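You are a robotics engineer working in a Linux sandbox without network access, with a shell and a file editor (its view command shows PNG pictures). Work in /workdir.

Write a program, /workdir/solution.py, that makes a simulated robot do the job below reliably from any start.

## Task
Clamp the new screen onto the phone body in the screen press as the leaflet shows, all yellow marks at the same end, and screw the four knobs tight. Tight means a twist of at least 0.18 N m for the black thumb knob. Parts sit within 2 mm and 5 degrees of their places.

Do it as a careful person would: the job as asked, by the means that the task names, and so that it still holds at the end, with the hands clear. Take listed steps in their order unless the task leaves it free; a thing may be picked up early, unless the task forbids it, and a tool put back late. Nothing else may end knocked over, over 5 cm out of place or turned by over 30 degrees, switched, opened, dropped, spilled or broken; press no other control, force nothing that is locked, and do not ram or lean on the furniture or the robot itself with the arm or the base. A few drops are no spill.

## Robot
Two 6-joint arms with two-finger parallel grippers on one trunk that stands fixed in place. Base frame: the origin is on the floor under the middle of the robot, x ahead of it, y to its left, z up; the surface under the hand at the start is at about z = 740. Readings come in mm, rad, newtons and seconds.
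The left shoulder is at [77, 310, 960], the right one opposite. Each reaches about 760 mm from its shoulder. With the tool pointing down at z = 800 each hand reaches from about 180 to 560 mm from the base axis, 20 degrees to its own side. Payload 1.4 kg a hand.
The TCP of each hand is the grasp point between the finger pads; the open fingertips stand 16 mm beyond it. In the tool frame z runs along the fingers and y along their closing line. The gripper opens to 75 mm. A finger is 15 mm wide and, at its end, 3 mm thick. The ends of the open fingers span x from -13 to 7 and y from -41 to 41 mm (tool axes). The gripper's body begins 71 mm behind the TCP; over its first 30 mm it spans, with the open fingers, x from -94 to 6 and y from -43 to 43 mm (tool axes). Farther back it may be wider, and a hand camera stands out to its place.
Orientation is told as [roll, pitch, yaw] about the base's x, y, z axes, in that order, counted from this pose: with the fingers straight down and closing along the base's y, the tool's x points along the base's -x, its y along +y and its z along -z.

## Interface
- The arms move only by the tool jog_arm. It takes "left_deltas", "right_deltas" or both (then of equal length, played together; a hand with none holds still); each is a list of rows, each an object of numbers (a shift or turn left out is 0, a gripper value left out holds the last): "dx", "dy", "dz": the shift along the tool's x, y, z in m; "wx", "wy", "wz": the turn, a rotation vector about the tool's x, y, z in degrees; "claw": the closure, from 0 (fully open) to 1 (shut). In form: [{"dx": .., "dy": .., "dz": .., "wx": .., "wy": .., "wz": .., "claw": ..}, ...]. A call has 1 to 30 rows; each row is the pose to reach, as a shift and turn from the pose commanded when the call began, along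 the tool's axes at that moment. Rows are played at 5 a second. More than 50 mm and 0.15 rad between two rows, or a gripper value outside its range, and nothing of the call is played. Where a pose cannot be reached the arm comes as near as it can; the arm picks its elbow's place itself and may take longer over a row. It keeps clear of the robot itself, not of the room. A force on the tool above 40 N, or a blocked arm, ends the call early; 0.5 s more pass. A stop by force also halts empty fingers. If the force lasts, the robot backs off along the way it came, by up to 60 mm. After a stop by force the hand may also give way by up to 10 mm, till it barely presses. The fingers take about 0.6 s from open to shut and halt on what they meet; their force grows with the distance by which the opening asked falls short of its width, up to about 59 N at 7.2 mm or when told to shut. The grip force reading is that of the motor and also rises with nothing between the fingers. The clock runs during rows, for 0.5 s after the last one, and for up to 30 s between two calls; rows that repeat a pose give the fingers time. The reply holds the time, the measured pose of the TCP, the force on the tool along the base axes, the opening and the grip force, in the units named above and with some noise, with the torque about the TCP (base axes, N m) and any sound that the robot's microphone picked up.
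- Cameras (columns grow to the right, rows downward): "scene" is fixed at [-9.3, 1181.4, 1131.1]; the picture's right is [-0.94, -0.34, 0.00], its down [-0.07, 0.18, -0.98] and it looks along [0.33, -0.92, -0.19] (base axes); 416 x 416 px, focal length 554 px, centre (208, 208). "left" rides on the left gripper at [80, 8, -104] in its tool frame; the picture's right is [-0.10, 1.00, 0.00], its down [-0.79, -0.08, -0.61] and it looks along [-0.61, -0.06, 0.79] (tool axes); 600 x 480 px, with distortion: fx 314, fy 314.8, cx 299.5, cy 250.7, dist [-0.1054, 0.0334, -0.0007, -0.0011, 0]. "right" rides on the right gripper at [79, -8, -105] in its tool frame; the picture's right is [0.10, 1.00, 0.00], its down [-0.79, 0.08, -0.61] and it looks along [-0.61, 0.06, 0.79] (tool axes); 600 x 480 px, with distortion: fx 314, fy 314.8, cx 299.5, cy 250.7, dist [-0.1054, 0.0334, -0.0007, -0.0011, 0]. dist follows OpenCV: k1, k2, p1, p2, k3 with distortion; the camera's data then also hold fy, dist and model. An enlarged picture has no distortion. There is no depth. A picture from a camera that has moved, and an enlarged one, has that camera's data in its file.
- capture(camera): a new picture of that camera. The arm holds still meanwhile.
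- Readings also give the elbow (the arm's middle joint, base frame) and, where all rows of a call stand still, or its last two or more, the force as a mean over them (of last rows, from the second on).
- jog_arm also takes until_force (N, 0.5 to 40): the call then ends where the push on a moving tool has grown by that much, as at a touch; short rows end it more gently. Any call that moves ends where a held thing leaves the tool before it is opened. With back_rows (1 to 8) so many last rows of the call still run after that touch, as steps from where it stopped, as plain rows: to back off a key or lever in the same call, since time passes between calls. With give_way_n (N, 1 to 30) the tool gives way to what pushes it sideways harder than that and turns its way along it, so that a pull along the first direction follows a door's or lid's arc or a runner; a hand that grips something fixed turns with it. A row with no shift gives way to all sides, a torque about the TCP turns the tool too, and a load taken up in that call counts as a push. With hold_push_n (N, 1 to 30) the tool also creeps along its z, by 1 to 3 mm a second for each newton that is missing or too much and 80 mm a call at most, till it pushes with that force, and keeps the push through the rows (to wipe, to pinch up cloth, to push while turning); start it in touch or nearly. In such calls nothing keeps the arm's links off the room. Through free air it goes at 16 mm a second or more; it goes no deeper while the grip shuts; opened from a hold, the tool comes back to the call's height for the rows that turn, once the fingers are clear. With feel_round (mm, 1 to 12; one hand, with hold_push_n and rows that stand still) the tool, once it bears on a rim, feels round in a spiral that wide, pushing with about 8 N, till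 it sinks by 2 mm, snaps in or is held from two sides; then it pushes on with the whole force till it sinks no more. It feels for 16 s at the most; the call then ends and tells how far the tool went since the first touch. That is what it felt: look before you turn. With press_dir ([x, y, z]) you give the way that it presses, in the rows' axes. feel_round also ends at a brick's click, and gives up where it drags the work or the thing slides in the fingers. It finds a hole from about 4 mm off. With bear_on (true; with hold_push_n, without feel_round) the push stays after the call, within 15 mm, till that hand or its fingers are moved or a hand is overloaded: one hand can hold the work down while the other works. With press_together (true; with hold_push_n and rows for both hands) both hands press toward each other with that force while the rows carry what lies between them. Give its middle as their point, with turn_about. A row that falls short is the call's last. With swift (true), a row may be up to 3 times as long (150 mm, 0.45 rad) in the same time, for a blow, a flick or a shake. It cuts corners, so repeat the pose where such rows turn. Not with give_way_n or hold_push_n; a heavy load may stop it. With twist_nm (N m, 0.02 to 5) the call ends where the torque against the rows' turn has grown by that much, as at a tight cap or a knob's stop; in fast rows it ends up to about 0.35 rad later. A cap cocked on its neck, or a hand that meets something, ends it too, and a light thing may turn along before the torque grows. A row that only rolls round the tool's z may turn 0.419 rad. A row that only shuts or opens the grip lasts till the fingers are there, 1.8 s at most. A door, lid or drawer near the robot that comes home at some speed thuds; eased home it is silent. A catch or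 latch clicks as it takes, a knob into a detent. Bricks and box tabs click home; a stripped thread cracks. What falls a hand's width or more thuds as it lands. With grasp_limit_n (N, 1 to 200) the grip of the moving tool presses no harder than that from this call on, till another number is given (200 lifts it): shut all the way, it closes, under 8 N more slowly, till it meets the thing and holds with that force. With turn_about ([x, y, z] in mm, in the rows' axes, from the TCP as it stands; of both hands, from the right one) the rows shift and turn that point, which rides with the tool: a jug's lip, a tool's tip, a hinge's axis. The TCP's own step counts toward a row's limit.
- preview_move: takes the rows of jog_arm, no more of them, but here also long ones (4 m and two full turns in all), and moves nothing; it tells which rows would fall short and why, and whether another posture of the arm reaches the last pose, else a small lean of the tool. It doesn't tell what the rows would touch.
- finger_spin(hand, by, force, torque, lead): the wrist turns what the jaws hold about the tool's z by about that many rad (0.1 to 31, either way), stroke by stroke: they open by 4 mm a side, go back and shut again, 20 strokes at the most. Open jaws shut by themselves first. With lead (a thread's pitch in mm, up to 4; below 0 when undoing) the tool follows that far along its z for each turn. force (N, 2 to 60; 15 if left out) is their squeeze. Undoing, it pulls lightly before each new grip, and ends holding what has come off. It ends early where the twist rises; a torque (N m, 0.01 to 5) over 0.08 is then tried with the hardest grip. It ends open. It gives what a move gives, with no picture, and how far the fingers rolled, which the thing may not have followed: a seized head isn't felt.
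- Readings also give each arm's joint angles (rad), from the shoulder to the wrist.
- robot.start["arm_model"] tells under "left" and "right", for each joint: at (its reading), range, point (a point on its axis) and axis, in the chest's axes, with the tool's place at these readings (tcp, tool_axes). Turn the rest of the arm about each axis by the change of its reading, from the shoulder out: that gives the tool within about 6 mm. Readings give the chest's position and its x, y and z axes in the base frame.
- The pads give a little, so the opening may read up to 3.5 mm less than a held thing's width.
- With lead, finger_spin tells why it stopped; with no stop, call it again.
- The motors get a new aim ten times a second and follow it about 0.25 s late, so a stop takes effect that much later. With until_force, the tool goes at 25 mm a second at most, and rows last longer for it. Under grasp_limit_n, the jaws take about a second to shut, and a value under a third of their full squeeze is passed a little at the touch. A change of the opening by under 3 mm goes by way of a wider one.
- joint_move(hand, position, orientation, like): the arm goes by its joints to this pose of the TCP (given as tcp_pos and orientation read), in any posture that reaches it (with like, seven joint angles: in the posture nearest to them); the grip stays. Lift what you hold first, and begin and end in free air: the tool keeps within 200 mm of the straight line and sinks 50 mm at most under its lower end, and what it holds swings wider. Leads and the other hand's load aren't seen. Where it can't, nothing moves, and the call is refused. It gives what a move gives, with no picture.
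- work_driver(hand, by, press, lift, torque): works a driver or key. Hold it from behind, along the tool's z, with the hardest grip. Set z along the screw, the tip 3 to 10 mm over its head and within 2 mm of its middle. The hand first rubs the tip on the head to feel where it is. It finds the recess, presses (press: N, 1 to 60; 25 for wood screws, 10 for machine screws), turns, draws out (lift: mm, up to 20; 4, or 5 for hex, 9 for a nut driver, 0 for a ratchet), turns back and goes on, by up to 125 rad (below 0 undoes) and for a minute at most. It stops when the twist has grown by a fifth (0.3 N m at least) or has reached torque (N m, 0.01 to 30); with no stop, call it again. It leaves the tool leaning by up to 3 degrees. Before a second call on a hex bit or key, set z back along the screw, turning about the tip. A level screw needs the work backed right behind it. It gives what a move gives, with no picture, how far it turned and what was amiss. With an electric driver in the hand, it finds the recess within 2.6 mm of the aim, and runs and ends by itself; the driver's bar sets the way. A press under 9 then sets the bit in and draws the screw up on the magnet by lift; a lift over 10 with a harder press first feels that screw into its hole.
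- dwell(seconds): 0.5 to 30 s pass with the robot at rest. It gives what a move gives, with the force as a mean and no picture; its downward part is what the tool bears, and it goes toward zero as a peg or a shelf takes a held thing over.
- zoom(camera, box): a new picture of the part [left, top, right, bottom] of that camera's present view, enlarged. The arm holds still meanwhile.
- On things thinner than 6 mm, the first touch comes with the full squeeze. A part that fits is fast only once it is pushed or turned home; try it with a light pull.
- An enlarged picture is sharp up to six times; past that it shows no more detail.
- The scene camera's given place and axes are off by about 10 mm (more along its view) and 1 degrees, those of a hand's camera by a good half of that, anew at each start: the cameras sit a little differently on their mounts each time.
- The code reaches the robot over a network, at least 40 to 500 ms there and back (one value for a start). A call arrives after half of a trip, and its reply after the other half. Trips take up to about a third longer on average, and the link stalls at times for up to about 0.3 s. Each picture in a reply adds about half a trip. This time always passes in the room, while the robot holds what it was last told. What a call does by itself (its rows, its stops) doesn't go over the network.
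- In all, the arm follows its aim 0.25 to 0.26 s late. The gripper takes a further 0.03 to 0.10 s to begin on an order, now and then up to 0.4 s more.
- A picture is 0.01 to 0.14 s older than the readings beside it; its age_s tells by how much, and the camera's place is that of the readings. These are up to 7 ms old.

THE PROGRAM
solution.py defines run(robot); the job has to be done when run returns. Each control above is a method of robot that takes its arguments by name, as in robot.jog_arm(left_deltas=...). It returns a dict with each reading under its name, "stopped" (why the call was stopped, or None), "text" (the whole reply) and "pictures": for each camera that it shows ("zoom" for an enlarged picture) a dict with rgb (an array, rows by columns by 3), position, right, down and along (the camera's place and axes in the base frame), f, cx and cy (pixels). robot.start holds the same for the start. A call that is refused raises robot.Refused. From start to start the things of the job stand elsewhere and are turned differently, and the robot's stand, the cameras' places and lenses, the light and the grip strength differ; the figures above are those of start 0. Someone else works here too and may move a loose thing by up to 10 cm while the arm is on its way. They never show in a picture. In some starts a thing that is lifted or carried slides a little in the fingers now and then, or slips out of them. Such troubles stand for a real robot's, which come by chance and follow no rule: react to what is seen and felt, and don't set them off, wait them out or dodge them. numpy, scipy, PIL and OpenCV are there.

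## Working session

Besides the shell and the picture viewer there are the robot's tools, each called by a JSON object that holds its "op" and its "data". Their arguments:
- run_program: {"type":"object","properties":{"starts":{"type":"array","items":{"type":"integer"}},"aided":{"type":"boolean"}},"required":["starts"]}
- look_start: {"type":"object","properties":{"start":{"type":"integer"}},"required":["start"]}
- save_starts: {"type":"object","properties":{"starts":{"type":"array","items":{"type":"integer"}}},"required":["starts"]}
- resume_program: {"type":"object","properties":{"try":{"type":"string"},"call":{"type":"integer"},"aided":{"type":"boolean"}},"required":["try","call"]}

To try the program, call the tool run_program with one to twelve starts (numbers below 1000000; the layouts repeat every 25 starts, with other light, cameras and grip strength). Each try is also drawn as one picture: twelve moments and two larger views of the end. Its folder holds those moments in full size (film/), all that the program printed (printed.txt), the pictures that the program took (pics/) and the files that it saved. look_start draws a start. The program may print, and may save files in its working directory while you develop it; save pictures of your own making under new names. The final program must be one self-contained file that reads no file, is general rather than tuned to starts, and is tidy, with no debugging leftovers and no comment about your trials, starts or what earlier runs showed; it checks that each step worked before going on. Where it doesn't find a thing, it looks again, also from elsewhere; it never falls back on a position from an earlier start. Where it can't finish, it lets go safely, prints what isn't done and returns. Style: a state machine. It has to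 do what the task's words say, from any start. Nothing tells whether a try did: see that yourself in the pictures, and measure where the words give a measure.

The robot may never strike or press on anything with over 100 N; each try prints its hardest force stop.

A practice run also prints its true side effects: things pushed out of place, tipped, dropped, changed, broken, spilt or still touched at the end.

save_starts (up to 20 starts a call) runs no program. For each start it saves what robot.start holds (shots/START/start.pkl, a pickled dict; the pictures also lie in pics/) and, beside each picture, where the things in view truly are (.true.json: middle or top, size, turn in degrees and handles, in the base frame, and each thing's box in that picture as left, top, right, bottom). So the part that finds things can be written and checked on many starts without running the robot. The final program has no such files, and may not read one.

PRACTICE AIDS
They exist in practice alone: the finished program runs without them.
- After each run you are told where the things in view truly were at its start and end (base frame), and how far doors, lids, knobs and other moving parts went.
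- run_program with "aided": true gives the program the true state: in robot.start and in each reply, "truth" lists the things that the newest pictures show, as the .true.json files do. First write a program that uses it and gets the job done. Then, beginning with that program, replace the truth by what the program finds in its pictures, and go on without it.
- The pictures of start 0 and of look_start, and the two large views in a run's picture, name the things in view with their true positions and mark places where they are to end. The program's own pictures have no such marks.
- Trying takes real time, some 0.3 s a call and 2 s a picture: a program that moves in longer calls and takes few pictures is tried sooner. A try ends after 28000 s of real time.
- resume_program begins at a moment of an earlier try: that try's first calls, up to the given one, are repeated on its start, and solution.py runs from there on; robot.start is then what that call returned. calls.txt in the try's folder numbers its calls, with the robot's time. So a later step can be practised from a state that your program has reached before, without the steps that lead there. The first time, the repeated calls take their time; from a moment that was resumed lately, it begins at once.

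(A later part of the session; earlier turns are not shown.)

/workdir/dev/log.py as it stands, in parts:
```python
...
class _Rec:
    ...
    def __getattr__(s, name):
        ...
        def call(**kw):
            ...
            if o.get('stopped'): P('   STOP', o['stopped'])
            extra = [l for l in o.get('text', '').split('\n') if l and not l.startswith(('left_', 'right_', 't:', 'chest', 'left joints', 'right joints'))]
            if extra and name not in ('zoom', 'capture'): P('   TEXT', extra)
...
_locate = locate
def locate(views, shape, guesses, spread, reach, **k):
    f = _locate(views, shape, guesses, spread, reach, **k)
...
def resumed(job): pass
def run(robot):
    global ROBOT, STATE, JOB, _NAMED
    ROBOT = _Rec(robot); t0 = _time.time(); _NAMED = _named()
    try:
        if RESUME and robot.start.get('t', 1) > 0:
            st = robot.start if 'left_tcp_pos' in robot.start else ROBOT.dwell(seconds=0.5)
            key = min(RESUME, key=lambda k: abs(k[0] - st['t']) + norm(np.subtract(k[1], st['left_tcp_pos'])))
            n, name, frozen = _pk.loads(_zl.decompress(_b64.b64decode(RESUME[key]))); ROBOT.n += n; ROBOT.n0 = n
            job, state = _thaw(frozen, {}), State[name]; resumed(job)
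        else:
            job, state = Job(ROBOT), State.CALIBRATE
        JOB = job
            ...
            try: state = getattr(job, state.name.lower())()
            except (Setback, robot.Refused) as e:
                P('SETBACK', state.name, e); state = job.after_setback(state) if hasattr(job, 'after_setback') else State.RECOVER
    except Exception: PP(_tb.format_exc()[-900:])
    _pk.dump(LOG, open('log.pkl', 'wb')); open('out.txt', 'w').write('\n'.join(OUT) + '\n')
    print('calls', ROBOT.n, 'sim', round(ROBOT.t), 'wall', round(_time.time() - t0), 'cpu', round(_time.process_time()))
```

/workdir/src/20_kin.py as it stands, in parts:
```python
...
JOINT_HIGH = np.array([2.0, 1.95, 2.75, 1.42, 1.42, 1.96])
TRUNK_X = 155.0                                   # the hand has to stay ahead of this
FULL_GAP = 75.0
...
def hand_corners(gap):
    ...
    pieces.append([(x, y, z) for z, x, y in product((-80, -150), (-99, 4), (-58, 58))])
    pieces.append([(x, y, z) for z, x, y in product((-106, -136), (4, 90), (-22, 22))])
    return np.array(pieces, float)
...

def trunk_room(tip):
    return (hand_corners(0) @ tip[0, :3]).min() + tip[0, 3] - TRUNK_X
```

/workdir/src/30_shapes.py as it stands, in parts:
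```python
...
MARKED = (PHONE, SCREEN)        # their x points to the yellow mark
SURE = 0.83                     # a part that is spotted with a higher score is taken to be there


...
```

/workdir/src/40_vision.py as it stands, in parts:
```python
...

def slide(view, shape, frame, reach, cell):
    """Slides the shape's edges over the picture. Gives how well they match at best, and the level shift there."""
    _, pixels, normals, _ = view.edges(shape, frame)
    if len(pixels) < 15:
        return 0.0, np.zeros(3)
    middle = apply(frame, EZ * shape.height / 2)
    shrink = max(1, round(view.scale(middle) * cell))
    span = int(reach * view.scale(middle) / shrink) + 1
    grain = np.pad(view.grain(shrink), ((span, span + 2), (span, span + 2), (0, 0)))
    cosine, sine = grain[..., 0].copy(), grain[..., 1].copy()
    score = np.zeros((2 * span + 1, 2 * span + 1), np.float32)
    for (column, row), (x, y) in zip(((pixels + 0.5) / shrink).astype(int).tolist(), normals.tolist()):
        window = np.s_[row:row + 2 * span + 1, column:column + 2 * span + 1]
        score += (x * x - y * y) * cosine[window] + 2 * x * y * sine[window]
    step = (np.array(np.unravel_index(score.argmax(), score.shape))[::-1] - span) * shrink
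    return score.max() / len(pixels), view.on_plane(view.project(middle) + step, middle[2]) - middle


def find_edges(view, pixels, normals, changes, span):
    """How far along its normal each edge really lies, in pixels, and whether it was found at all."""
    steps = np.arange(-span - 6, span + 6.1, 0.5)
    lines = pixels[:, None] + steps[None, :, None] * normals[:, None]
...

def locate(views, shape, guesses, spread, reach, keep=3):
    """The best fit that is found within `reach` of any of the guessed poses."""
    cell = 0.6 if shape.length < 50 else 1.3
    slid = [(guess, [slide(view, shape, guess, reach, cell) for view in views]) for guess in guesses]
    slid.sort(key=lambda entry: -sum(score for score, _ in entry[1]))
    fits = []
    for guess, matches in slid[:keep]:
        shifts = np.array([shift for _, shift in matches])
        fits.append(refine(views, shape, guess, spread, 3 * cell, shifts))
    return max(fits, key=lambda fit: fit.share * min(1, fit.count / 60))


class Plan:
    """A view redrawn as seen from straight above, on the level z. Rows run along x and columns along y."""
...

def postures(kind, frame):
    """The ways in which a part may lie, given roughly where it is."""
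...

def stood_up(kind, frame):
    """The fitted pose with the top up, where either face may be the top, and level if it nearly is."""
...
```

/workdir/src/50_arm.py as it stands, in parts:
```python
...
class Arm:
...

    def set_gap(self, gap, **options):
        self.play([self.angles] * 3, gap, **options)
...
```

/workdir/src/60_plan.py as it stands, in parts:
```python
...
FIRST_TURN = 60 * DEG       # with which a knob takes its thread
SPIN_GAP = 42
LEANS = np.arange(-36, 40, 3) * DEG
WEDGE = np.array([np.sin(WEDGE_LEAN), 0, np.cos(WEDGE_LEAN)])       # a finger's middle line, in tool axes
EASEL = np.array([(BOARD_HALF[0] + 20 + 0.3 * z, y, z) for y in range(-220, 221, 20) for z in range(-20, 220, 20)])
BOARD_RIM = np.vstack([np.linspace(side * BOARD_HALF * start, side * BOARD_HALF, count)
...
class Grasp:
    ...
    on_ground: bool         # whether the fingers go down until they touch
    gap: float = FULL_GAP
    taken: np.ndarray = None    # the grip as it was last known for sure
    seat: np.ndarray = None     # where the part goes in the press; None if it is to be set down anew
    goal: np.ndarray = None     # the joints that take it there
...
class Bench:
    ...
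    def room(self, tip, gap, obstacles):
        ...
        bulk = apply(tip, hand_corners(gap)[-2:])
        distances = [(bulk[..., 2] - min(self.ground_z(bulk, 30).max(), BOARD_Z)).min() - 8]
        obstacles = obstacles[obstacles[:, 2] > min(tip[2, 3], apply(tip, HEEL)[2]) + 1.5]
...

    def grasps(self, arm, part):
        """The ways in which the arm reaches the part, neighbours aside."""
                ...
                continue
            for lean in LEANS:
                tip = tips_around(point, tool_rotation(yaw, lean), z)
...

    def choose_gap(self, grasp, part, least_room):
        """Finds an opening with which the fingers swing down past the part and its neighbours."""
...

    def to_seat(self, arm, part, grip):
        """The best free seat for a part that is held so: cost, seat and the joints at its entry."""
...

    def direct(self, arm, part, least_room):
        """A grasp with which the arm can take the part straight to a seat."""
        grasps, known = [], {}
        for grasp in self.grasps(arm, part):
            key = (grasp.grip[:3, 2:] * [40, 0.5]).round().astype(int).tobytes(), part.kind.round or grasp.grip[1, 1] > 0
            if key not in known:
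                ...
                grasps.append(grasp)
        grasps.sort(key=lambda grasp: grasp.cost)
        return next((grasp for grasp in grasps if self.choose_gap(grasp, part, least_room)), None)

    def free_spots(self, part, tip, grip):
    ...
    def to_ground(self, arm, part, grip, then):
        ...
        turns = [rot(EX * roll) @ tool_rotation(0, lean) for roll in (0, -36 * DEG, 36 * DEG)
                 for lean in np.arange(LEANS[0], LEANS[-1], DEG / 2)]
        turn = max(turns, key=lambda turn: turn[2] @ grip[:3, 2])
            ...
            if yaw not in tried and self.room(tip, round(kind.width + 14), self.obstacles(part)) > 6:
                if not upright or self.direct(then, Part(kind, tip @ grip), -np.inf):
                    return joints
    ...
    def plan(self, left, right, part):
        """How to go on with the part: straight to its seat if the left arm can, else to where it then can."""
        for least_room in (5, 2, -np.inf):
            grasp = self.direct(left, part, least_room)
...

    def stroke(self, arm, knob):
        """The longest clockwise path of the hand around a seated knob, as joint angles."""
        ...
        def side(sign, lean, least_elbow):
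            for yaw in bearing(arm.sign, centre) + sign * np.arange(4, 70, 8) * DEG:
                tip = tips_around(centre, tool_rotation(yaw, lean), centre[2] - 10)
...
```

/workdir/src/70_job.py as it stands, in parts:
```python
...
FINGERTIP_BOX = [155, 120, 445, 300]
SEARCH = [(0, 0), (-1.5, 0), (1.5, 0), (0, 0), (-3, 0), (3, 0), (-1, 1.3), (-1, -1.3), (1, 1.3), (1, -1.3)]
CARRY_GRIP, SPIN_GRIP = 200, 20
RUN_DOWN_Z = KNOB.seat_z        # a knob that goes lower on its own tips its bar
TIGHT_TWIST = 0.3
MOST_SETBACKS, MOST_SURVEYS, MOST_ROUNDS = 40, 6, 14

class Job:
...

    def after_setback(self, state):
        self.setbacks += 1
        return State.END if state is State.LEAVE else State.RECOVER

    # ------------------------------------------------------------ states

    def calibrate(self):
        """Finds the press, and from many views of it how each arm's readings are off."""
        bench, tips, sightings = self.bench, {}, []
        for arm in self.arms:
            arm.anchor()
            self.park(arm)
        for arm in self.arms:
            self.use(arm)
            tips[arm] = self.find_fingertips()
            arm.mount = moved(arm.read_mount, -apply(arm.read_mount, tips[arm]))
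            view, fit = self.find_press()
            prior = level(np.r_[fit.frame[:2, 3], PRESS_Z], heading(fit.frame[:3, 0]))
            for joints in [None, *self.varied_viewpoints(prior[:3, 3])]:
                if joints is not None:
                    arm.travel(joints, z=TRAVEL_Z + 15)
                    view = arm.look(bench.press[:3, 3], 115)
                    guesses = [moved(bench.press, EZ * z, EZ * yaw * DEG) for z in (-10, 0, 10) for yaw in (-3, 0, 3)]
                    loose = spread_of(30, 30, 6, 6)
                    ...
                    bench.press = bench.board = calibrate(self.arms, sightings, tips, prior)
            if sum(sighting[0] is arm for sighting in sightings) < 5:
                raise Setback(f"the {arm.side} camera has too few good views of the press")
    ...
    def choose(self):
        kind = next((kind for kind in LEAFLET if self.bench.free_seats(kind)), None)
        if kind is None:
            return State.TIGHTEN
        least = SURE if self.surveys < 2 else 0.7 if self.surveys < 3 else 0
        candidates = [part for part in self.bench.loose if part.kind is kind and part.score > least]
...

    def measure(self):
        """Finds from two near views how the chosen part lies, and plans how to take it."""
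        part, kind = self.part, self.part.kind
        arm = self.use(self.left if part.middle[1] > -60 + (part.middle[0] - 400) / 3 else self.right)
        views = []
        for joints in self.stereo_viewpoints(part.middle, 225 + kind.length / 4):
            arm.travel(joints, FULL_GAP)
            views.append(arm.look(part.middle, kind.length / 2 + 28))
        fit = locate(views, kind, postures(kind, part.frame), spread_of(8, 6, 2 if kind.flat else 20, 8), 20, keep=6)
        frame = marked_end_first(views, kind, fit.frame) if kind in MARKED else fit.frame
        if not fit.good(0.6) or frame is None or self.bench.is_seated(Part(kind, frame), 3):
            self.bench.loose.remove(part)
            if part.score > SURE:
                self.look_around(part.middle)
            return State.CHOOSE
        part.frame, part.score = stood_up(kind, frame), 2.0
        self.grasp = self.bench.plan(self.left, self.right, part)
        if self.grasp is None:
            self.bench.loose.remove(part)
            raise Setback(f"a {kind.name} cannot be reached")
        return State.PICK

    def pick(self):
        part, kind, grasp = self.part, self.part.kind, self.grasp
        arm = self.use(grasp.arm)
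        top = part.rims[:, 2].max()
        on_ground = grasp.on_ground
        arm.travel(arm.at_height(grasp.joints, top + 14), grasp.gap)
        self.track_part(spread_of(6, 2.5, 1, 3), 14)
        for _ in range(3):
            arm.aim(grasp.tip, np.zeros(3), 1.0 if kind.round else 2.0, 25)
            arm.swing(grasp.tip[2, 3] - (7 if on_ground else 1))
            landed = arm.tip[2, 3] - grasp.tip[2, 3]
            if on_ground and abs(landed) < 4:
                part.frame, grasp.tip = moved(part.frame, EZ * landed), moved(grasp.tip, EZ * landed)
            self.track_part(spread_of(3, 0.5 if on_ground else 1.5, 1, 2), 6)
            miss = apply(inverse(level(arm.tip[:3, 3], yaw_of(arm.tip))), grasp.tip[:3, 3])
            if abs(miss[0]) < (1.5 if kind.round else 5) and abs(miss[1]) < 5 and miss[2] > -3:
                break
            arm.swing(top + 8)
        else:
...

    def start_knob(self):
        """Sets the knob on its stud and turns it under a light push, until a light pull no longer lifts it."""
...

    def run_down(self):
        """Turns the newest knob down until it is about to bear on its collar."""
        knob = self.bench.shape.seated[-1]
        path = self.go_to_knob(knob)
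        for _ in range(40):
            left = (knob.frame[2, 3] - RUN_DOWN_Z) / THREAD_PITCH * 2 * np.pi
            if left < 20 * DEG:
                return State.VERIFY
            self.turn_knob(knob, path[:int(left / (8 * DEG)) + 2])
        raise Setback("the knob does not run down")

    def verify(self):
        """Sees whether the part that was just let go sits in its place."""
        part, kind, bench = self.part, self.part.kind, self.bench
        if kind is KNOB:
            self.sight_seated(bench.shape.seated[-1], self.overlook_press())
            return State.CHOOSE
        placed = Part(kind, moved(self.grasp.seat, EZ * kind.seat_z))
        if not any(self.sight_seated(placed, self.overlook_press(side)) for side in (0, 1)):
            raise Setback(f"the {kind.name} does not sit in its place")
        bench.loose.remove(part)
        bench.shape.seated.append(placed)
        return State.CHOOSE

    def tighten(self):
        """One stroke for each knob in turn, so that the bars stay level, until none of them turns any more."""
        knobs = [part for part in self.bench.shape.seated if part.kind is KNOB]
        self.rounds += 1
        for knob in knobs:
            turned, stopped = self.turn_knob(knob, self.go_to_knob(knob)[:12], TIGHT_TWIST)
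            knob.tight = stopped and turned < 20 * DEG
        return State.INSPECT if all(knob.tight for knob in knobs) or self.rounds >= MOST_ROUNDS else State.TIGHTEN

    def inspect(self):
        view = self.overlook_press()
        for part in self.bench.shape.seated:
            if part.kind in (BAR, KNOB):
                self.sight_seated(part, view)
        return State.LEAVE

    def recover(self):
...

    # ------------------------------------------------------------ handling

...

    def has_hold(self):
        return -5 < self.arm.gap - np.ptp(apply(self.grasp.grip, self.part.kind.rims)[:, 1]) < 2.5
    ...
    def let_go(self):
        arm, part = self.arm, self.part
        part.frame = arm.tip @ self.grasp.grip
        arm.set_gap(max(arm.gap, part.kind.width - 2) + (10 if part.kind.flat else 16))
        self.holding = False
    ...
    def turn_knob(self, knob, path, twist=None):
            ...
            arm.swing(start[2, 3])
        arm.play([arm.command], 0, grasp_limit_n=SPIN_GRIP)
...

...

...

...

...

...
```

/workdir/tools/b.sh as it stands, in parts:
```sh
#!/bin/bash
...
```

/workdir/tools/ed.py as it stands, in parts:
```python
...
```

```bash
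cd /workdir
cp -r src /tmp/src_018; python3 - <<'E'
exec(open('tools/ed.py').read())
# kinematics
sub(K,'TRUNK_X = 155.0                                   # the hand has to stay ahead of this',
'TRUNK_X, SLAB_X, SLAB_Z = 140.0, 178.0, 875.0     # the hand has to stay ahead of the trunk and of the slab under the arms')
sub(K,'''    pieces.append([(x, y, z) for z, x, y in product((-106, -136), (4, 90), (-22, 22))])''',
'''    pieces.append([(x, y, z) for x, z in ((4, -121), (75, -106), (90, -121), (75, -136)) for y in (-22, 22)])''')
between(K,'def trunk_room',None,'''def trunk_room(tip):
    corners = apply(tip, hand_corners(0)[-2:])
    return (corners[..., 0] - np.where(corners[..., 2] < SLAB_Z, SLAB_X, TRUNK_X)).min()


''')
# vision
between(V,'def slide(','def find_edges','''def slide(view, shape, frame, reach, cell):
    """Slides the shape's edges over the picture. Gives the best matches: a score and a level shift for each."""
    _, pixels, normals, _ = view.edges(shape, frame)
    if len(pixels) < 15:
        return [(0.0, np.zeros(3))]
    middle = apply(frame, EZ * shape.height / 2)
    shrink = max(1, round(view.scale(middle) * cell))
    span = int(reach * view.scale(middle) / shrink) + 1
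    grain = np.pad(view.grain(shrink), ((span, span + 2), (span, span + 2), (0, 0)))
    cosine, sine = grain[..., 0].copy(), grain[..., 1].copy()
    score = np.zeros((2 * span + 1, 2 * span + 1), np.float32)
    for (column, row), (x, y) in zip(((pixels + 0.5) / shrink).astype(int).tolist(), normals.tolist()):
        window = np.s_[row:row + 2 * span + 1, column:column + 2 * span + 1]
        score += (x * x - y * y) * cosine[window] + 2 * x * y * sine[window]
    peaks = np.argwhere(score == cv2.dilate(score, np.ones((3, 3), np.uint8)))
    peaks = peaks[np.argsort(-score[tuple(peaks.T)])[:3]]
    return [(score[tuple(peak)] / len(pixels), view.on_plane(view.project(middle) + (peak[::-1] - span) * shrink, middle[2]) - middle)
            for peak in peaks]


''')
between(V,'def locate(','class Plan','''def locate(views, shape, guesses, spread, reach, keep=3):
    """The best fit that is found within `reach` of any of the guessed poses."""
    cell = 0.6 if shape.length < 50 else 1.3
    slid = [(guess, matches) for guess in guesses for matches in zip(*(slide(view, shape, guess, reach, cell) for view in views))]
    slid.sort(key=lambda entry: -sum(score for score, _ in entry[1]))
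    fits = [refine(views, shape, guess, spread, 3 * cell, [shift for _, shift in matches]) for guess, matches in slid[:keep]]
    return max(fits, key=lambda fit: fit.share * min(1, fit.count / 60))


''')
between(V,'def postures(','def stood_up','''def find_lie(views, kind, frame):
    """How a part lies, given roughly where it is: level, unless it fits clearly better tipped."""
    if kind.round:
        tilts = (30, 60, 90) if kind is COLLAR else (15, 40, 60, 85, 130)
        upright = [np.eye(3)]
        tipped = [rot(toward(way * DEG) * tilt * DEG) for tilt in tilts for way in range(0, 360, 24)] + [rot(EX * np.pi)]
    else:
        ends = (0, 180) if kind is SCREEN else (0,)
        upright = [rot(EZ * (heading(frame[:3, 0]) + (end + yaw) * DEG)) for end in ends for yaw in (-6, -3, 0, 3, 6)]
        tilts = [EY * 8, EY * -8] + [EX * roll for roll in ((-12, 12) if kind.flat else (-20, 20, 90))]
        tipped = [turn @ rot(tilt * DEG) for turn in upright for tilt in tilts]
    middle = apply(frame, EZ * kind.height / 2)
    level_fit, tipped_fit = (locate(views, kind, [pose(middle - turn @ EZ * kind.height / 2, turn) for turn in turns],
                                    spread_of(8, 6, tilt, 8), 20, keep)
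                             for turns, tilt, keep in ((upright, 0.3 if kind.round else 5, 4), (tipped, 20, 14 if kind.round else 4)))
    return tipped_fit if tipped_fit.share > level_fit.share + 0.04 else level_fit


''')
# planning
sub(P,'LEANS = np.arange(-36, 40, 3) * DEG','LEANS = np.r_[-36:42:3, 42:53:1.5] * DEG\nEASY_LEANS = (-36 * DEG, 42 * DEG)      # between these the camera keeps well off the ground')
sub(P,'''    gap: float = FULL_GAP
''','''    gap: float = FULL_GAP
    room: float = None      # how far the hand keeps off other things
''')
sub(P,'BOARD_Z)).min() - 8]','BOARD_Z)).min() - 4]')
sub(P,'''                if joints is not None:
                    failures = sum(norm(difference(tip, other) * np.repeat([1, 40], 3)) < 15 for other in self.failed_tips)
                    cost = (strain(joints) + (offset / 25) ** 2 + abs(lean - WEDGE_LEAN) + 0.3 * joints[5] ** 2
                            + np.ptp(ground) / 4 + (tip[2, 3] - z) / 3 + max(2 - trunk_room(tip) / 10, 0) + 2 * failures)''',
'''                if joints is not None and trunk_room(tip) > 12:
                    cost = (strain(joints) + (offset / 25) ** 2 + abs(lean - WEDGE_LEAN) + 0.3 * joints[5] ** 2
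                            + max(lean - EASY_LEANS[1] + 3 * DEG, 0) / (2 * DEG) + np.ptp(ground) / 4 + (tip[2, 3] - z) / 3
                            + max(3 - trunk_room(tip) / 10, 0) + 2 * self.failures_near(tip))''')
sub(P,'''    def grasps(self, arm, part):''','''    def failures_near(self, tip):
        return sum(norm(difference(tip, other) * np.repeat([1, 40], 3)) < 16 for other in self.failed_tips)

    def grasps(self, arm, part):''')
between(P,'    def choose_gap(','    def to_seat','''    def room_for(self, grasp, part, others):
        """Gives the grasp the opening with which the fingers best swing down past the part and its neighbours."""
        if grasp.room is None:
            heights = np.linspace(grasp.tip[2, 3], part.rims[:, 2].max(), 3)
            tips = [forward(grasp.arm.sign, grasp.arm.at_height(grasp.joints, z)) for z in heights]
            grasp.room = -np.inf
            for gap in np.minimum(part.kind.width + np.array([26, 40, 14]), FULL_GAP):
                if grasp.room <= AMPLE_ROOM:
                    room = min(min(self.room(tip, gap, others), self.room(tip, gap, part.rims) + 2) for tip in tips)
                    if room > grasp.room:
                        grasp.room, grasp.gap = room, gap
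        return grasp.room

''')
sub(P,'SPIN_GAP = 42\n','SPIN_GAP = 42\nAMPLE_ROOM = 5\n')
sub(P,'''    def direct(self, arm, part, least_room):
        """A grasp with which the arm can take the part straight to a seat."""''','''    def direct(self, arm, part):
        """The grasps with which the arm can take the part straight to a seat, best first."""''')
sub(P,'''        grasps.sort(key=lambda grasp: grasp.cost)
        return next((grasp for grasp in grasps if self.choose_gap(grasp, part, least_room)), None)
''','''        return sorted(grasps, key=lambda grasp: grasp.cost)

    def indirect(self, arms, part):
        """The grasps with which the part can be set down anew, first those that leave it upright."""
        grasps = [grasp for arm in arms for grasp in self.grasps(arm, part)]
        for grasp in grasps:
            upright_at = np.arctan2(-grasp.grip[0, 2], -grasp.grip[2, 2])
            grasp.cost += abs(upright_at - np.clip(upright_at, *EASY_LEANS)) / (3 * DEG)
        return sorted(grasps, key=lambda grasp: grasp.cost)
''')
sub(P,'np.arange(LEANS[0], LEANS[-1], DEG / 2)','np.arange(*EASY_LEANS, DEG / 2)')
sub(P,'''                if joints is not None:
                    options.append((cost + strain(joints) + 0.3 * wrap(yaw) ** 2, tip, joints, yaw))''','''                if joints is not None and trunk_room(tip) > 25 and not self.failures_near(tip):
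                    options.append((cost + strain(joints) + 0.3 * wrap(yaw) ** 2, tip, joints, yaw))''')
sub(P,'self.direct(then, Part(kind, tip @ grip), -np.inf)','self.direct(then, Part(kind, tip @ grip))')
between(P,'        for least_room in (5, 2, -np.inf):','    def stroke','''        others = around(self.obstacles(part), part.middle)
        grasps = self.direct(left, part) + self.indirect((left, right), part)
        return next((grasp for least in (AMPLE_ROOM, 2, -1, -4, -8, -15) for grasp in grasps
                     if self.room_for(grasp, part, others) > least), None)

''')
E
cat runs/018_start*/out.txt | grep "fit sight_seated knob" | sed 's/.* d \[//' | awk '{print $3}' | sort -n | tr '\n' ' '; echo; for s in 0 3 5 10 14; do grep -E "START_KNOB|STUCK" runs/018_start$s/out.txt | awk '/START_KNOB/{printf " |"} /STUCK/{printf " %s", substr($4,1,1)}'; done; echo; time python3 tools/p1.py 2 13 18
```

```text
-1.1 -1.1 -0.9 -0.7 -0.7 -0.7 -0.6 -0.5 -0.5 -0.4 -0.4 -0.4 -0.3 -0.2 -0.1 -0.1 -0. 0.1 0.1 0.2 0.5 1. 1. 1.3 1.3 1.3 1.4 1.5 1.6 1.6 1.8 1.8 1.8 1.8 1.9 1.9 2.1 2.1 2.2 2.3 
 | F F F T | F T | T | T | F T | F T | F T | F T | T | T | F F F F T | F T | T | T | T | F T | T | T | T | F T
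2 16s red l(y0 l24 c0.1) | pho l(y0 l21 c0.1) | scr l(y0 l33 c3.0) | pre r(y0 l30 c0.2)>294,178 l(y-120 l18 c3.1) | cla l(y-127 l39 c1.0) | cla l(y-76 l18 c1.0) | col l(y-60 l36 c-0.2) | col l(y-30 l21 c-0.5) | col r(y45 l50 c11.2)>338,18 l(y-45 l18 c0.6) | col r(y-60 l15 c0.5)>340,19 l(y-45 l18 c0.6) | kno l(y-45 l24 c-0.4) s120/l36/j1.07/1.05 | kno l(y-45 l33 c-0.3) s72/l36/j1.10/1.05 | kno l(y0 l46 c5.0) s136/l30/j1.08/1.80 | kno l(y-60 l21 c0.7) s136/l18/j1.25/1.45
13 11s red l(y0 l24 c0.1) | pho l(y0 l21 c0.1) | scr l(y0 l33 c3.0) | pre r(y0 l30 c0.2)>279,18 l(y-100 l18 c0.2) | cla l(y-5 l39 c0.4) | cla l(y50 l15 c1.0) | col l(y-30 l21 c-0.5) | col l(y14 l50 c6.4) | col l(y-60 l27 c0.7) | col l(y0 l45 c4.2) | kno l(y0 l24 c-0.3) s120/l36/j1.07/1.05 | kno l(y-45 l33 c-0.3) s72/l36/j1.10/1.05 | kno l(y-60 l18 c0.6) s136/l18/j1.25/1.37 | kno l(y-45 l39 c1.0) s136/l30/j1.08/1.64
18 15s red l(y0 l24 c0.1) | pho l(y0 l21 c0.1) | scr l(y0 l33 c3.0) | pre r(y0 l30 c0.2)>279,98 l(y-100 l18 c0.3) | cla l(y23 l36 c1.0) | cla l(y-26 l18 c0.6) | col l(y-60 l21 c-0.5) | col r(y-75 l18 c0.6)>340,39 l(y-45 l30 c-0.3) | col r(y29 l48 c8.0)>338,58 l(y-45 l18 c0.6) | col l(y-45 l33 c0.8) | kno l(y-45 l24 c-0.4) s120/l36/j1.07/1.05 | kno l(y-60 l33 c-0.3) s72/l36/j1.10/1.05 | kno l(y-15 l27 c0.8) s136/l30/j1.08/1.34 | kno r(y0 l18 c0.0)>340,20 l(y-45 l18 c0.6) s136/l18/j1.25/1.37
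real	0m42.611s
user	0m42.338s
sys	0m0.285s
```

```bash
cd /workdir && python3 - <<'E'
exec(open('tools/ed.py').read())
sub(P,'def grasps(self, arm, part):','def grasps(self, arm, part, leans=LEANS):')
sub(P,'            for lean in LEANS:','            for lean in leans:')
sub(P,'''        for grasp in self.grasps(arm, part):
            key''','''        for grasp in self.grasps(arm, part, LEANS[LEANS <= EASY_LEANS[1]]):
            key''')
sub(J,'''SEARCH = [(0, 0), (-1.5, 0), (1.5, 0), (0, 0), (-3, 0), (3, 0), (-1, 1.3), (-1, -1.3), (1, 1.3), (1, -1.3)]
CARRY_GRIP, SPIN_GRIP = 200, 20''','''SEARCH = [(0, 0), (0, 0), (-1.2, 0), (1.2, 0), (0, 0), (-0.7, 1), (-0.7, -1), (0.7, 1), (0.7, -1), (-2.5, 0), (2.5, 0)]
CARRY_GRIP, SPIN_GRIP, TIGHT_GRIP = 200, 20, 45''')
sub(J,'TIGHT_TWIST = 0.3\n','TIGHT_TWIST = 0.45              # N m; up to 0.2 of it is the friction in the wrist\n')
between(J,'    def after_setback','    # ------------------------------------------------------------ states','''    def after_setback(self, state):
        self.setbacks += 1
        if state in (State.PICK, State.SET_DOWN):
            self.bench.failed_tips.append(self.grasp.tip)
        if state is State.LEAVE:
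            return State.END
        return State.RECOVER if self.setbacks < MOST_SETBACKS + 4 * self.holding else State.LEAVE

    def left_undone(self):
        missing = [f"{kind.name} not in the press" for kind in LEAFLET for _ in self.bench.free_seats(kind)]
        return missing + ["knob not tight" for knob in self.knobs if not knob.tight]

    @property
    def knobs(self):
        return [part for part in self.bench.shape.seated if part.kind is KNOB]

''')
sub(J,'for sighting in sightings) < 5:','for sighting in sightings) < (3 if self.setbacks else 5):')
sub(J,'product((230, 270, 320), range(-80, 81, 20), range(-10, 41, 10))]','product((230, 270, 320), range(-80, 81, 20), range(-10, 61, 10))]')
sub(J,'''        if kind is None:
            return State.TIGHTEN
''','''        if any(knob.frame[2, 3] > RUN_DOWN_Z + 0.3 for knob in self.knobs):
            return State.RUN_DOWN
        if kind is None:
            return State.TIGHTEN if self.left_undone() and self.rounds < MOST_ROUNDS else State.LEAVE
''')
between(J,'    def measure(self):','    def start_knob','''    def measure(self):
        """Finds from two near views how the chosen part lies, and plans how to take it."""
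        part, kind, bench = self.part, self.part.kind, self.bench
        arm = self.use(self.left if part.middle[1] > -60 + (part.middle[0] - 400) / 3 else self.right)
        views, frame = [], None
        for joints in self.stereo_viewpoints(part.middle, 225 + kind.length / 4, (48 if kind is KNOB else 30) * DEG):
            arm.travel(joints, FULL_GAP)
            views.append(arm.look(part.middle, kind.length / 2 + 28))
        fit = views and find_lie(views, kind, part.frame)
        if fit and fit.good(0.75 if kind is COLLAR else 0.6):
            frame = marked_end_first(views, kind, fit.frame) if kind in MARKED else fit.frame
        if frame is None or bench.is_seated(Part(kind, frame), 3 if kind.flat else 10):
            bench.loose.remove(part)
            if part.score > SURE:
                self.look_around(part.middle)
            return State.CHOOSE
        part.frame, part.score = stood_up(kind, frame), MEASURED
        self.grasp = bench.plan(self.left, self.right, part)
        if self.grasp is None:
            bench.loose.remove(part)
            raise Setback(f"a {kind.name} cannot be reached")
        return State.PICK

    def pick(self):
        part, kind, grasp = self.part, self.part.kind, self.grasp
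        arm = self.use(grasp.arm)
        self.straddle()
        grasp.grip = grasp.taken = settled(kind, inverse(arm.tip) @ stood_up(kind, part.frame))
        self.holding = True
        arm.set_gap(0, grasp_limit_n=CARRY_GRIP)
        self.check_hold()
        arm.rise(40)
        self.check_hold()
        self.sight_grip(arm.look(apply(arm.tip @ grasp.grip, kind.middle), kind.length / 2 + 20))
        if grasp.seat is None:
            return State.SET_DOWN
        return State.START_KNOB if kind is KNOB else State.INSERT

    def set_down(self):
        """Puts the held part where the left hand can take it well, or else back where it was."""
        arm, grasp = self.arm, self.grasp
        joints = self.bench.to_ground(arm, self.part, grasp.grip, self.left)
        joints = grasp.joints if joints is None else joints
        grasp.tip, grasp.seat = forward(arm.sign, joints), None
        arm.travel(arm.at_height(joints, grasp.tip[2, 3] + 14), pace=0.6)
        self.check_hold()
        arm.aim(grasp.tip, np.zeros(3), 5, 25)
        arm.swing(grasp.tip[2, 3] - 6)
        self.let_go()
        return State.MEASURE if self.setbacks < MOST_SETBACKS else State.LEAVE

    def insert(self):
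        """Sets the held part on its pins or studs, aiming anew from each touch until it slides down them."""
        arm, kind = self.arm, self.part.kind
        self.hover()
        for offset in SEARCH:
            self.touch_down(offset)
            if self.height_in_press() > kind.entry_z - 1.2:
                arm.swing(arm.tip[2, 3] + 9)
            elif self.slide_home():
                self.let_go()
                return State.VERIFY
            else:
                arm.rise(kind.entry_z + 14 - self.height_in_press())
                self.sight_work()
        raise Setback(f"the {kind.name} does not go in")

''')
between(J,'    def run_down(self):','    # ------------------------------------------------------------ handling','''    def run_down(self):
        """Turns the highest knob down until it is about to bear on its collar."""
        knob = max(self.knobs, key=lambda knob: knob.frame[2, 3])
        path = self.go_to_knob(knob)
        for _ in range(40):
            left = (knob.frame[2, 3] - RUN_DOWN_Z) / THREAD_PITCH * 2 * np.pi
            if left < 20 * DEG:
                return State.INSPECT
            self.turn_knob(knob, path[:int(left / STROKE_STEP) + 2])
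        raise Setback("the knob does not run down")

    def verify(self):
        """Sees whether the part that was just let go sits in its place."""
        part, kind, bench = self.part, self.part.kind, self.bench
        placed = Part(kind, moved(self.grasp.seat, EZ * kind.seat_z))
        if not any(self.sight_seated(placed, self.overlook_press(side)) for side in (0, 1)):
            raise Setback(f"the {kind.name} does not sit in its place")
        bench.loose.remove(part)
        bench.shape.seated.append(placed)
        return State.CHOOSE

    def tighten(self):
        """One stroke for each knob in turn, so that the bars stay level, until none of them turns any more."""
        self.rounds += 1
        for knob in self.knobs:
            knob.tight = False
            turned, resisted = self.turn_knob(knob, self.go_to_knob(knob), TIGHT_TWIST)
            knob.tight = resisted and turned < 25 * DEG
        return State.CHOOSE if self.left_undone() else State.INSPECT

    def inspect(self):
        """Sees whether each knob is on its stud, and as far down as its turns say."""
        unseen = self.knobs
        for side in (0, 1):
            if unseen:
                view = self.overlook_press(side)
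                unseen = [knob for knob in unseen if not self.sight_seated(knob, view)]
        for knob in unseen:
            self.bench.shape.seated.remove(knob)
            self.look_around(apply(self.bench.press, knob.middle))
        return State.CHOOSE

    def recover(self):
        """Gets the hand clear, and finds again what may have moved."""
        arm, bench, part = self.arm, self.bench, self.part
        if not self.calibrated:
            return State.CALIBRATE
        if self.holding and self.has_hold() and self.is_stuck():
            if part.kind is KNOB and self.grasp.seat is not None and self.height_in_press() > KNOB.seat_z:
                return self.leave_on_thread()
            self.let_go()
        elif self.holding and not self.has_hold():
            self.let_go()
            part.frame[2, 3] = bench.ground_z(part.middle)
        elif not self.holding:
            arm.set_gap(max(arm.gap, SPIN_GAP))
        arm.rise(max(TRAVEL_Z - arm.tip[2, 3], 10))
        if self.press_lost:
            frame = self.find_press()[1].frame
            bench.press, self.press_lost = level(np.r_[frame[:2, 3], PRESS_Z], heading(frame[:3, 0])), False
        if self.holding:
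            return State.SET_DOWN
        if part not in bench.loose:
            return State.INSPECT
        self.look_around(part.middle)
        return State.CHOOSE

    def leave(self):
        if self.holding:
            self.arm.swing(self.bench.ground_z(self.arm.tip[:3, 3]))
            self.let_go()
        elif self.arm is not None:
            self.arm.set_gap(max(self.arm.gap, SPIN_GAP))
        for arm in self.arms:
            self.park(arm)
        return State.END

''')
sub(J,'''    def has_hold(self):''','''    def straddle(self):
        """Brings the open fingers down on both sides of the part, correcting the aim by each miss."""
        arm, part, grasp = self.arm, self.part, self.grasp
        top, correction = part.rims[:, 2].max(), np.zeros(3)
        arm.travel(arm.at_height(grasp.joints, top + 14), grasp.gap)
        self.track_part(spread_of(6, 2.5, 1, 3), 14)
        for within in (1.8, 2.4, 3) if part.kind.round else (5, 6, 7):
            arm.aim(moved(grasp.tip, correction), np.zeros(3), 1.0 if part.kind.round else 2.0, 25)
            arm.swing(grasp.tip[2, 3] - (6 if grasp.on_ground else 0))
            self.track_part(spread_of(3, 1.5, 1, 2), 6)
            miss = grasp.tip[:3, 3] - arm.tip[:3, 3]
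            ahead, across, above = miss @ rot(EZ * yaw_of(arm.tip))
            if abs(ahead) < within and abs(across) < 5 and above > -3:
                return
            correction += 0.7 * miss * [1, 1, 0]
            arm.swing(top + 8)
        raise Setback(f"the fingers do not get down beside the {part.kind.name}")

    def has_hold(self):''')
sub(J,'''        part.frame = arm.tip @ self.grasp.grip
        arm.set_gap(max''','''        arm.relax()
        part.frame = arm.tip @ self.grasp.grip
        arm.set_gap(max''')
sub(A,'''    def set_gap(self''','''    def relax(self):
        self.play([self.angles])

    def set_gap(self''')
sub(J,'''        arm.play([arm.command], 0, grasp_limit_n=SPIN_GRIP)''','''        arm.play([arm.command], 0, grasp_limit_n=SPIN_GRIP if twist is None else TIGHT_GRIP)''')
sub(J,'return turned, bool(stopped)','return turned, "torque" in (stopped or "")')
sub(J,'kind.entry_z - 6)\n        self.sight_work()\n','''kind.entry_z - 7.5)
        self.sight_work()

    def slide_home(self):
        """Lowers the part along its guides as far as the fingertips have room. Gives whether it got there."""
        arm, kind = self.arm, self.part.kind

        def way_left(points):
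            tip = inverse(self.bench.press) @ arm.tip
            fingers_below = max(self.height_in_press() - tip[2, 3], 0)
            return apply(tip @ self.grasp.grip, points)[..., 2].max() - kind.seat_z - fingers_below

        for beyond in (4, 8):
            if way_left(np.zeros(3)) > 3:
                arm.lower(arm.tip[2, 3] - way_left(np.zeros(3)) - beyond)
                if way_left(np.zeros(3)) > 3:
                    arm.play(arm.command + WRIST_SHAKE)
                self.sight_work()
        return way_left(kind.rims * [1, 1, 0]) < 6
''')
sub(J,'def stereo_viewpoints(self, point, distance):\n        """The steepest view of a point, and one from about 30 degrees beside it."""','def stereo_viewpoints(self, point, distance, apart):\n        """The steepest view of a point, and one from about this angle beside it."""')
sub(J,'product(range(-60, 61, 20), range(-15, 41, 5), (0, 40, 80))','product(range(-60, 61, 20), range(-15, 51, 5), (0, 40, 80))')
sub(J,'''            raise Setback("there is no place to look from")''','''            return ()''')
sub(J,'first_ray) - 30 * DEG))[2]','first_ray) - apart))[2]')
sub(J,'self.stereo_viewpoints(middle, 230)[side]','self.stereo_viewpoints(middle, 230, 30 * DEG)[side]')
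sub(J,'new.middle)[0] > BOARD_HALF[0] + 20','new.middle)[0] > BOARD_HALF[0] + 35')
between(J,'    def sight_seated(','    def sight_work','''    def sight_seated(self, part, view):
        """Whether the part sits in its place in the press. A bar's pose and a knob's height are brought up to date."""
        bench, kind = self.bench, part.kind
        expected = bench.press @ part.frame
        if kind.round:
            view = self.arm.look(apply(expected, kind.middle), 35)
        fit = locate([view], kind, [expected], spread_of(0.1, 3, 0.3, 1) if kind is KNOB else spread_of(2, 0.3, 0.3, 1.5), 4)
        miss = difference(fit.frame, expected)[:3]
        if not fit.good() or norm(miss[:2]) > 2.2:
            return False
        if kind is KNOB:
            if miss[2] > 2.5:
                part.frame, part.tight = moved(part.frame, EZ * miss[2]), False
            return True
        if kind is BAR:
            part.frame = inverse(bench.press) @ fit.frame
        caught = locate([view], kind, caught_poses(kind, expected), spread_of(2, 1, 1, 1.5), 4, keep=4)
        return miss[2] < 2.5 and caught.share < fit.share + 0.15

''')
sub(V,'def stood_up(','''def caught_poses(kind, seat):
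    """How a part may lie that has not gone all the way down into its seat."""
    tilted = [seat @ pose(EZ * lift / 2, rot(axis * side * lift / size))
              for axis, size in ((EY, kind.length), (EX, kind.width)) if size > 50 for side in (1, -1) for lift in (5, 10, 16, 22)]
    return tilted + [moved(seat, EZ * lift) for lift in (4, 8, 12, 18)]


def stood_up(''')
sub(S,"SURE = 0.83                     # a part that is spotted with a higher score is taken to be there\n","SURE, MEASURED = 0.83, 2.0      # a part that is spotted with a score above SURE is taken to be there\n")
sub(P,'SPIN_GAP = 42\n','SPIN_GAP, STROKE_STEP = 42, 8 * DEG\n')
sub(P,'sign * np.arange(4, 70, 8) * DEG','sign * np.arange(0.5, 9) * STROKE_STEP')
sub(P,'(BOARD_HALF[0] + 20 + 0.3 * z, y, z)','(BOARD_HALF[0] + 32 + 0.45 * z, y, z)')
between(J,'def run(robot):',None,'''def run(robot):
    job, state = Job(robot), State.CALIBRATE
    while state is not State.END:
        try:
            state = getattr(job, state.name.lower())()
        except Exception as setback:        # a Setback, a refused call or a fit that broke down
            print(f"{state.name.lower()}: {setback}")
            state = job.after_setback(state)
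    undone = job.left_undone()
    print("Not done: " + "; ".join(undone) if undone else "Done: the screen is clamped and the four knobs are tight.")
''')
sub('dev/log.py','''            except (Setback, robot.Refused) as e:
                P('SETBACK', state.name, e);''','''            except Exception as e:
                if not isinstance(e, (Setback, robot.Refused)): P('CRASH', _tb.format_exc()[-700:])
                P('SETBACK', state.name, e);''')
sub('dev/log.py',"'cpu', round(_time.process_time()))","'cpu', round(_time.process_time()), 'setbacks', JOB.setbacks, 'undone', len(JOB.left_undone()))")
sub('dev/log.py',"'right joints'))]","'right joints', 'stops so far'))]")
E
grep -n "landed" src/70_job.py; grep -h "STOP.*torque" runs/018_start3/out.txt | head -1
```

```text
[1340 3181]    STOP stopped in row 4 (left hand): the torque grew by the amount asked; the commanded pose is now the measured one
```

```bash
cd /workdir && tools/b.sh exp/f1.py && python3 -m py_compile solution.py && wc -l src/*.py && (python3 -m pyflakes solution.py 2>&1 | head -20)
```

```text
   20 src/00_head.py
  110 src/10_geom.py
   93 src/20_kin.py
  199 src/30_shapes.py
  367 src/40_vision.py
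  241 src/50_arm.py
  252 src/60_plan.py
  569 src/70_job.py
 1851 total
python3.13: No module named pyflakes
```

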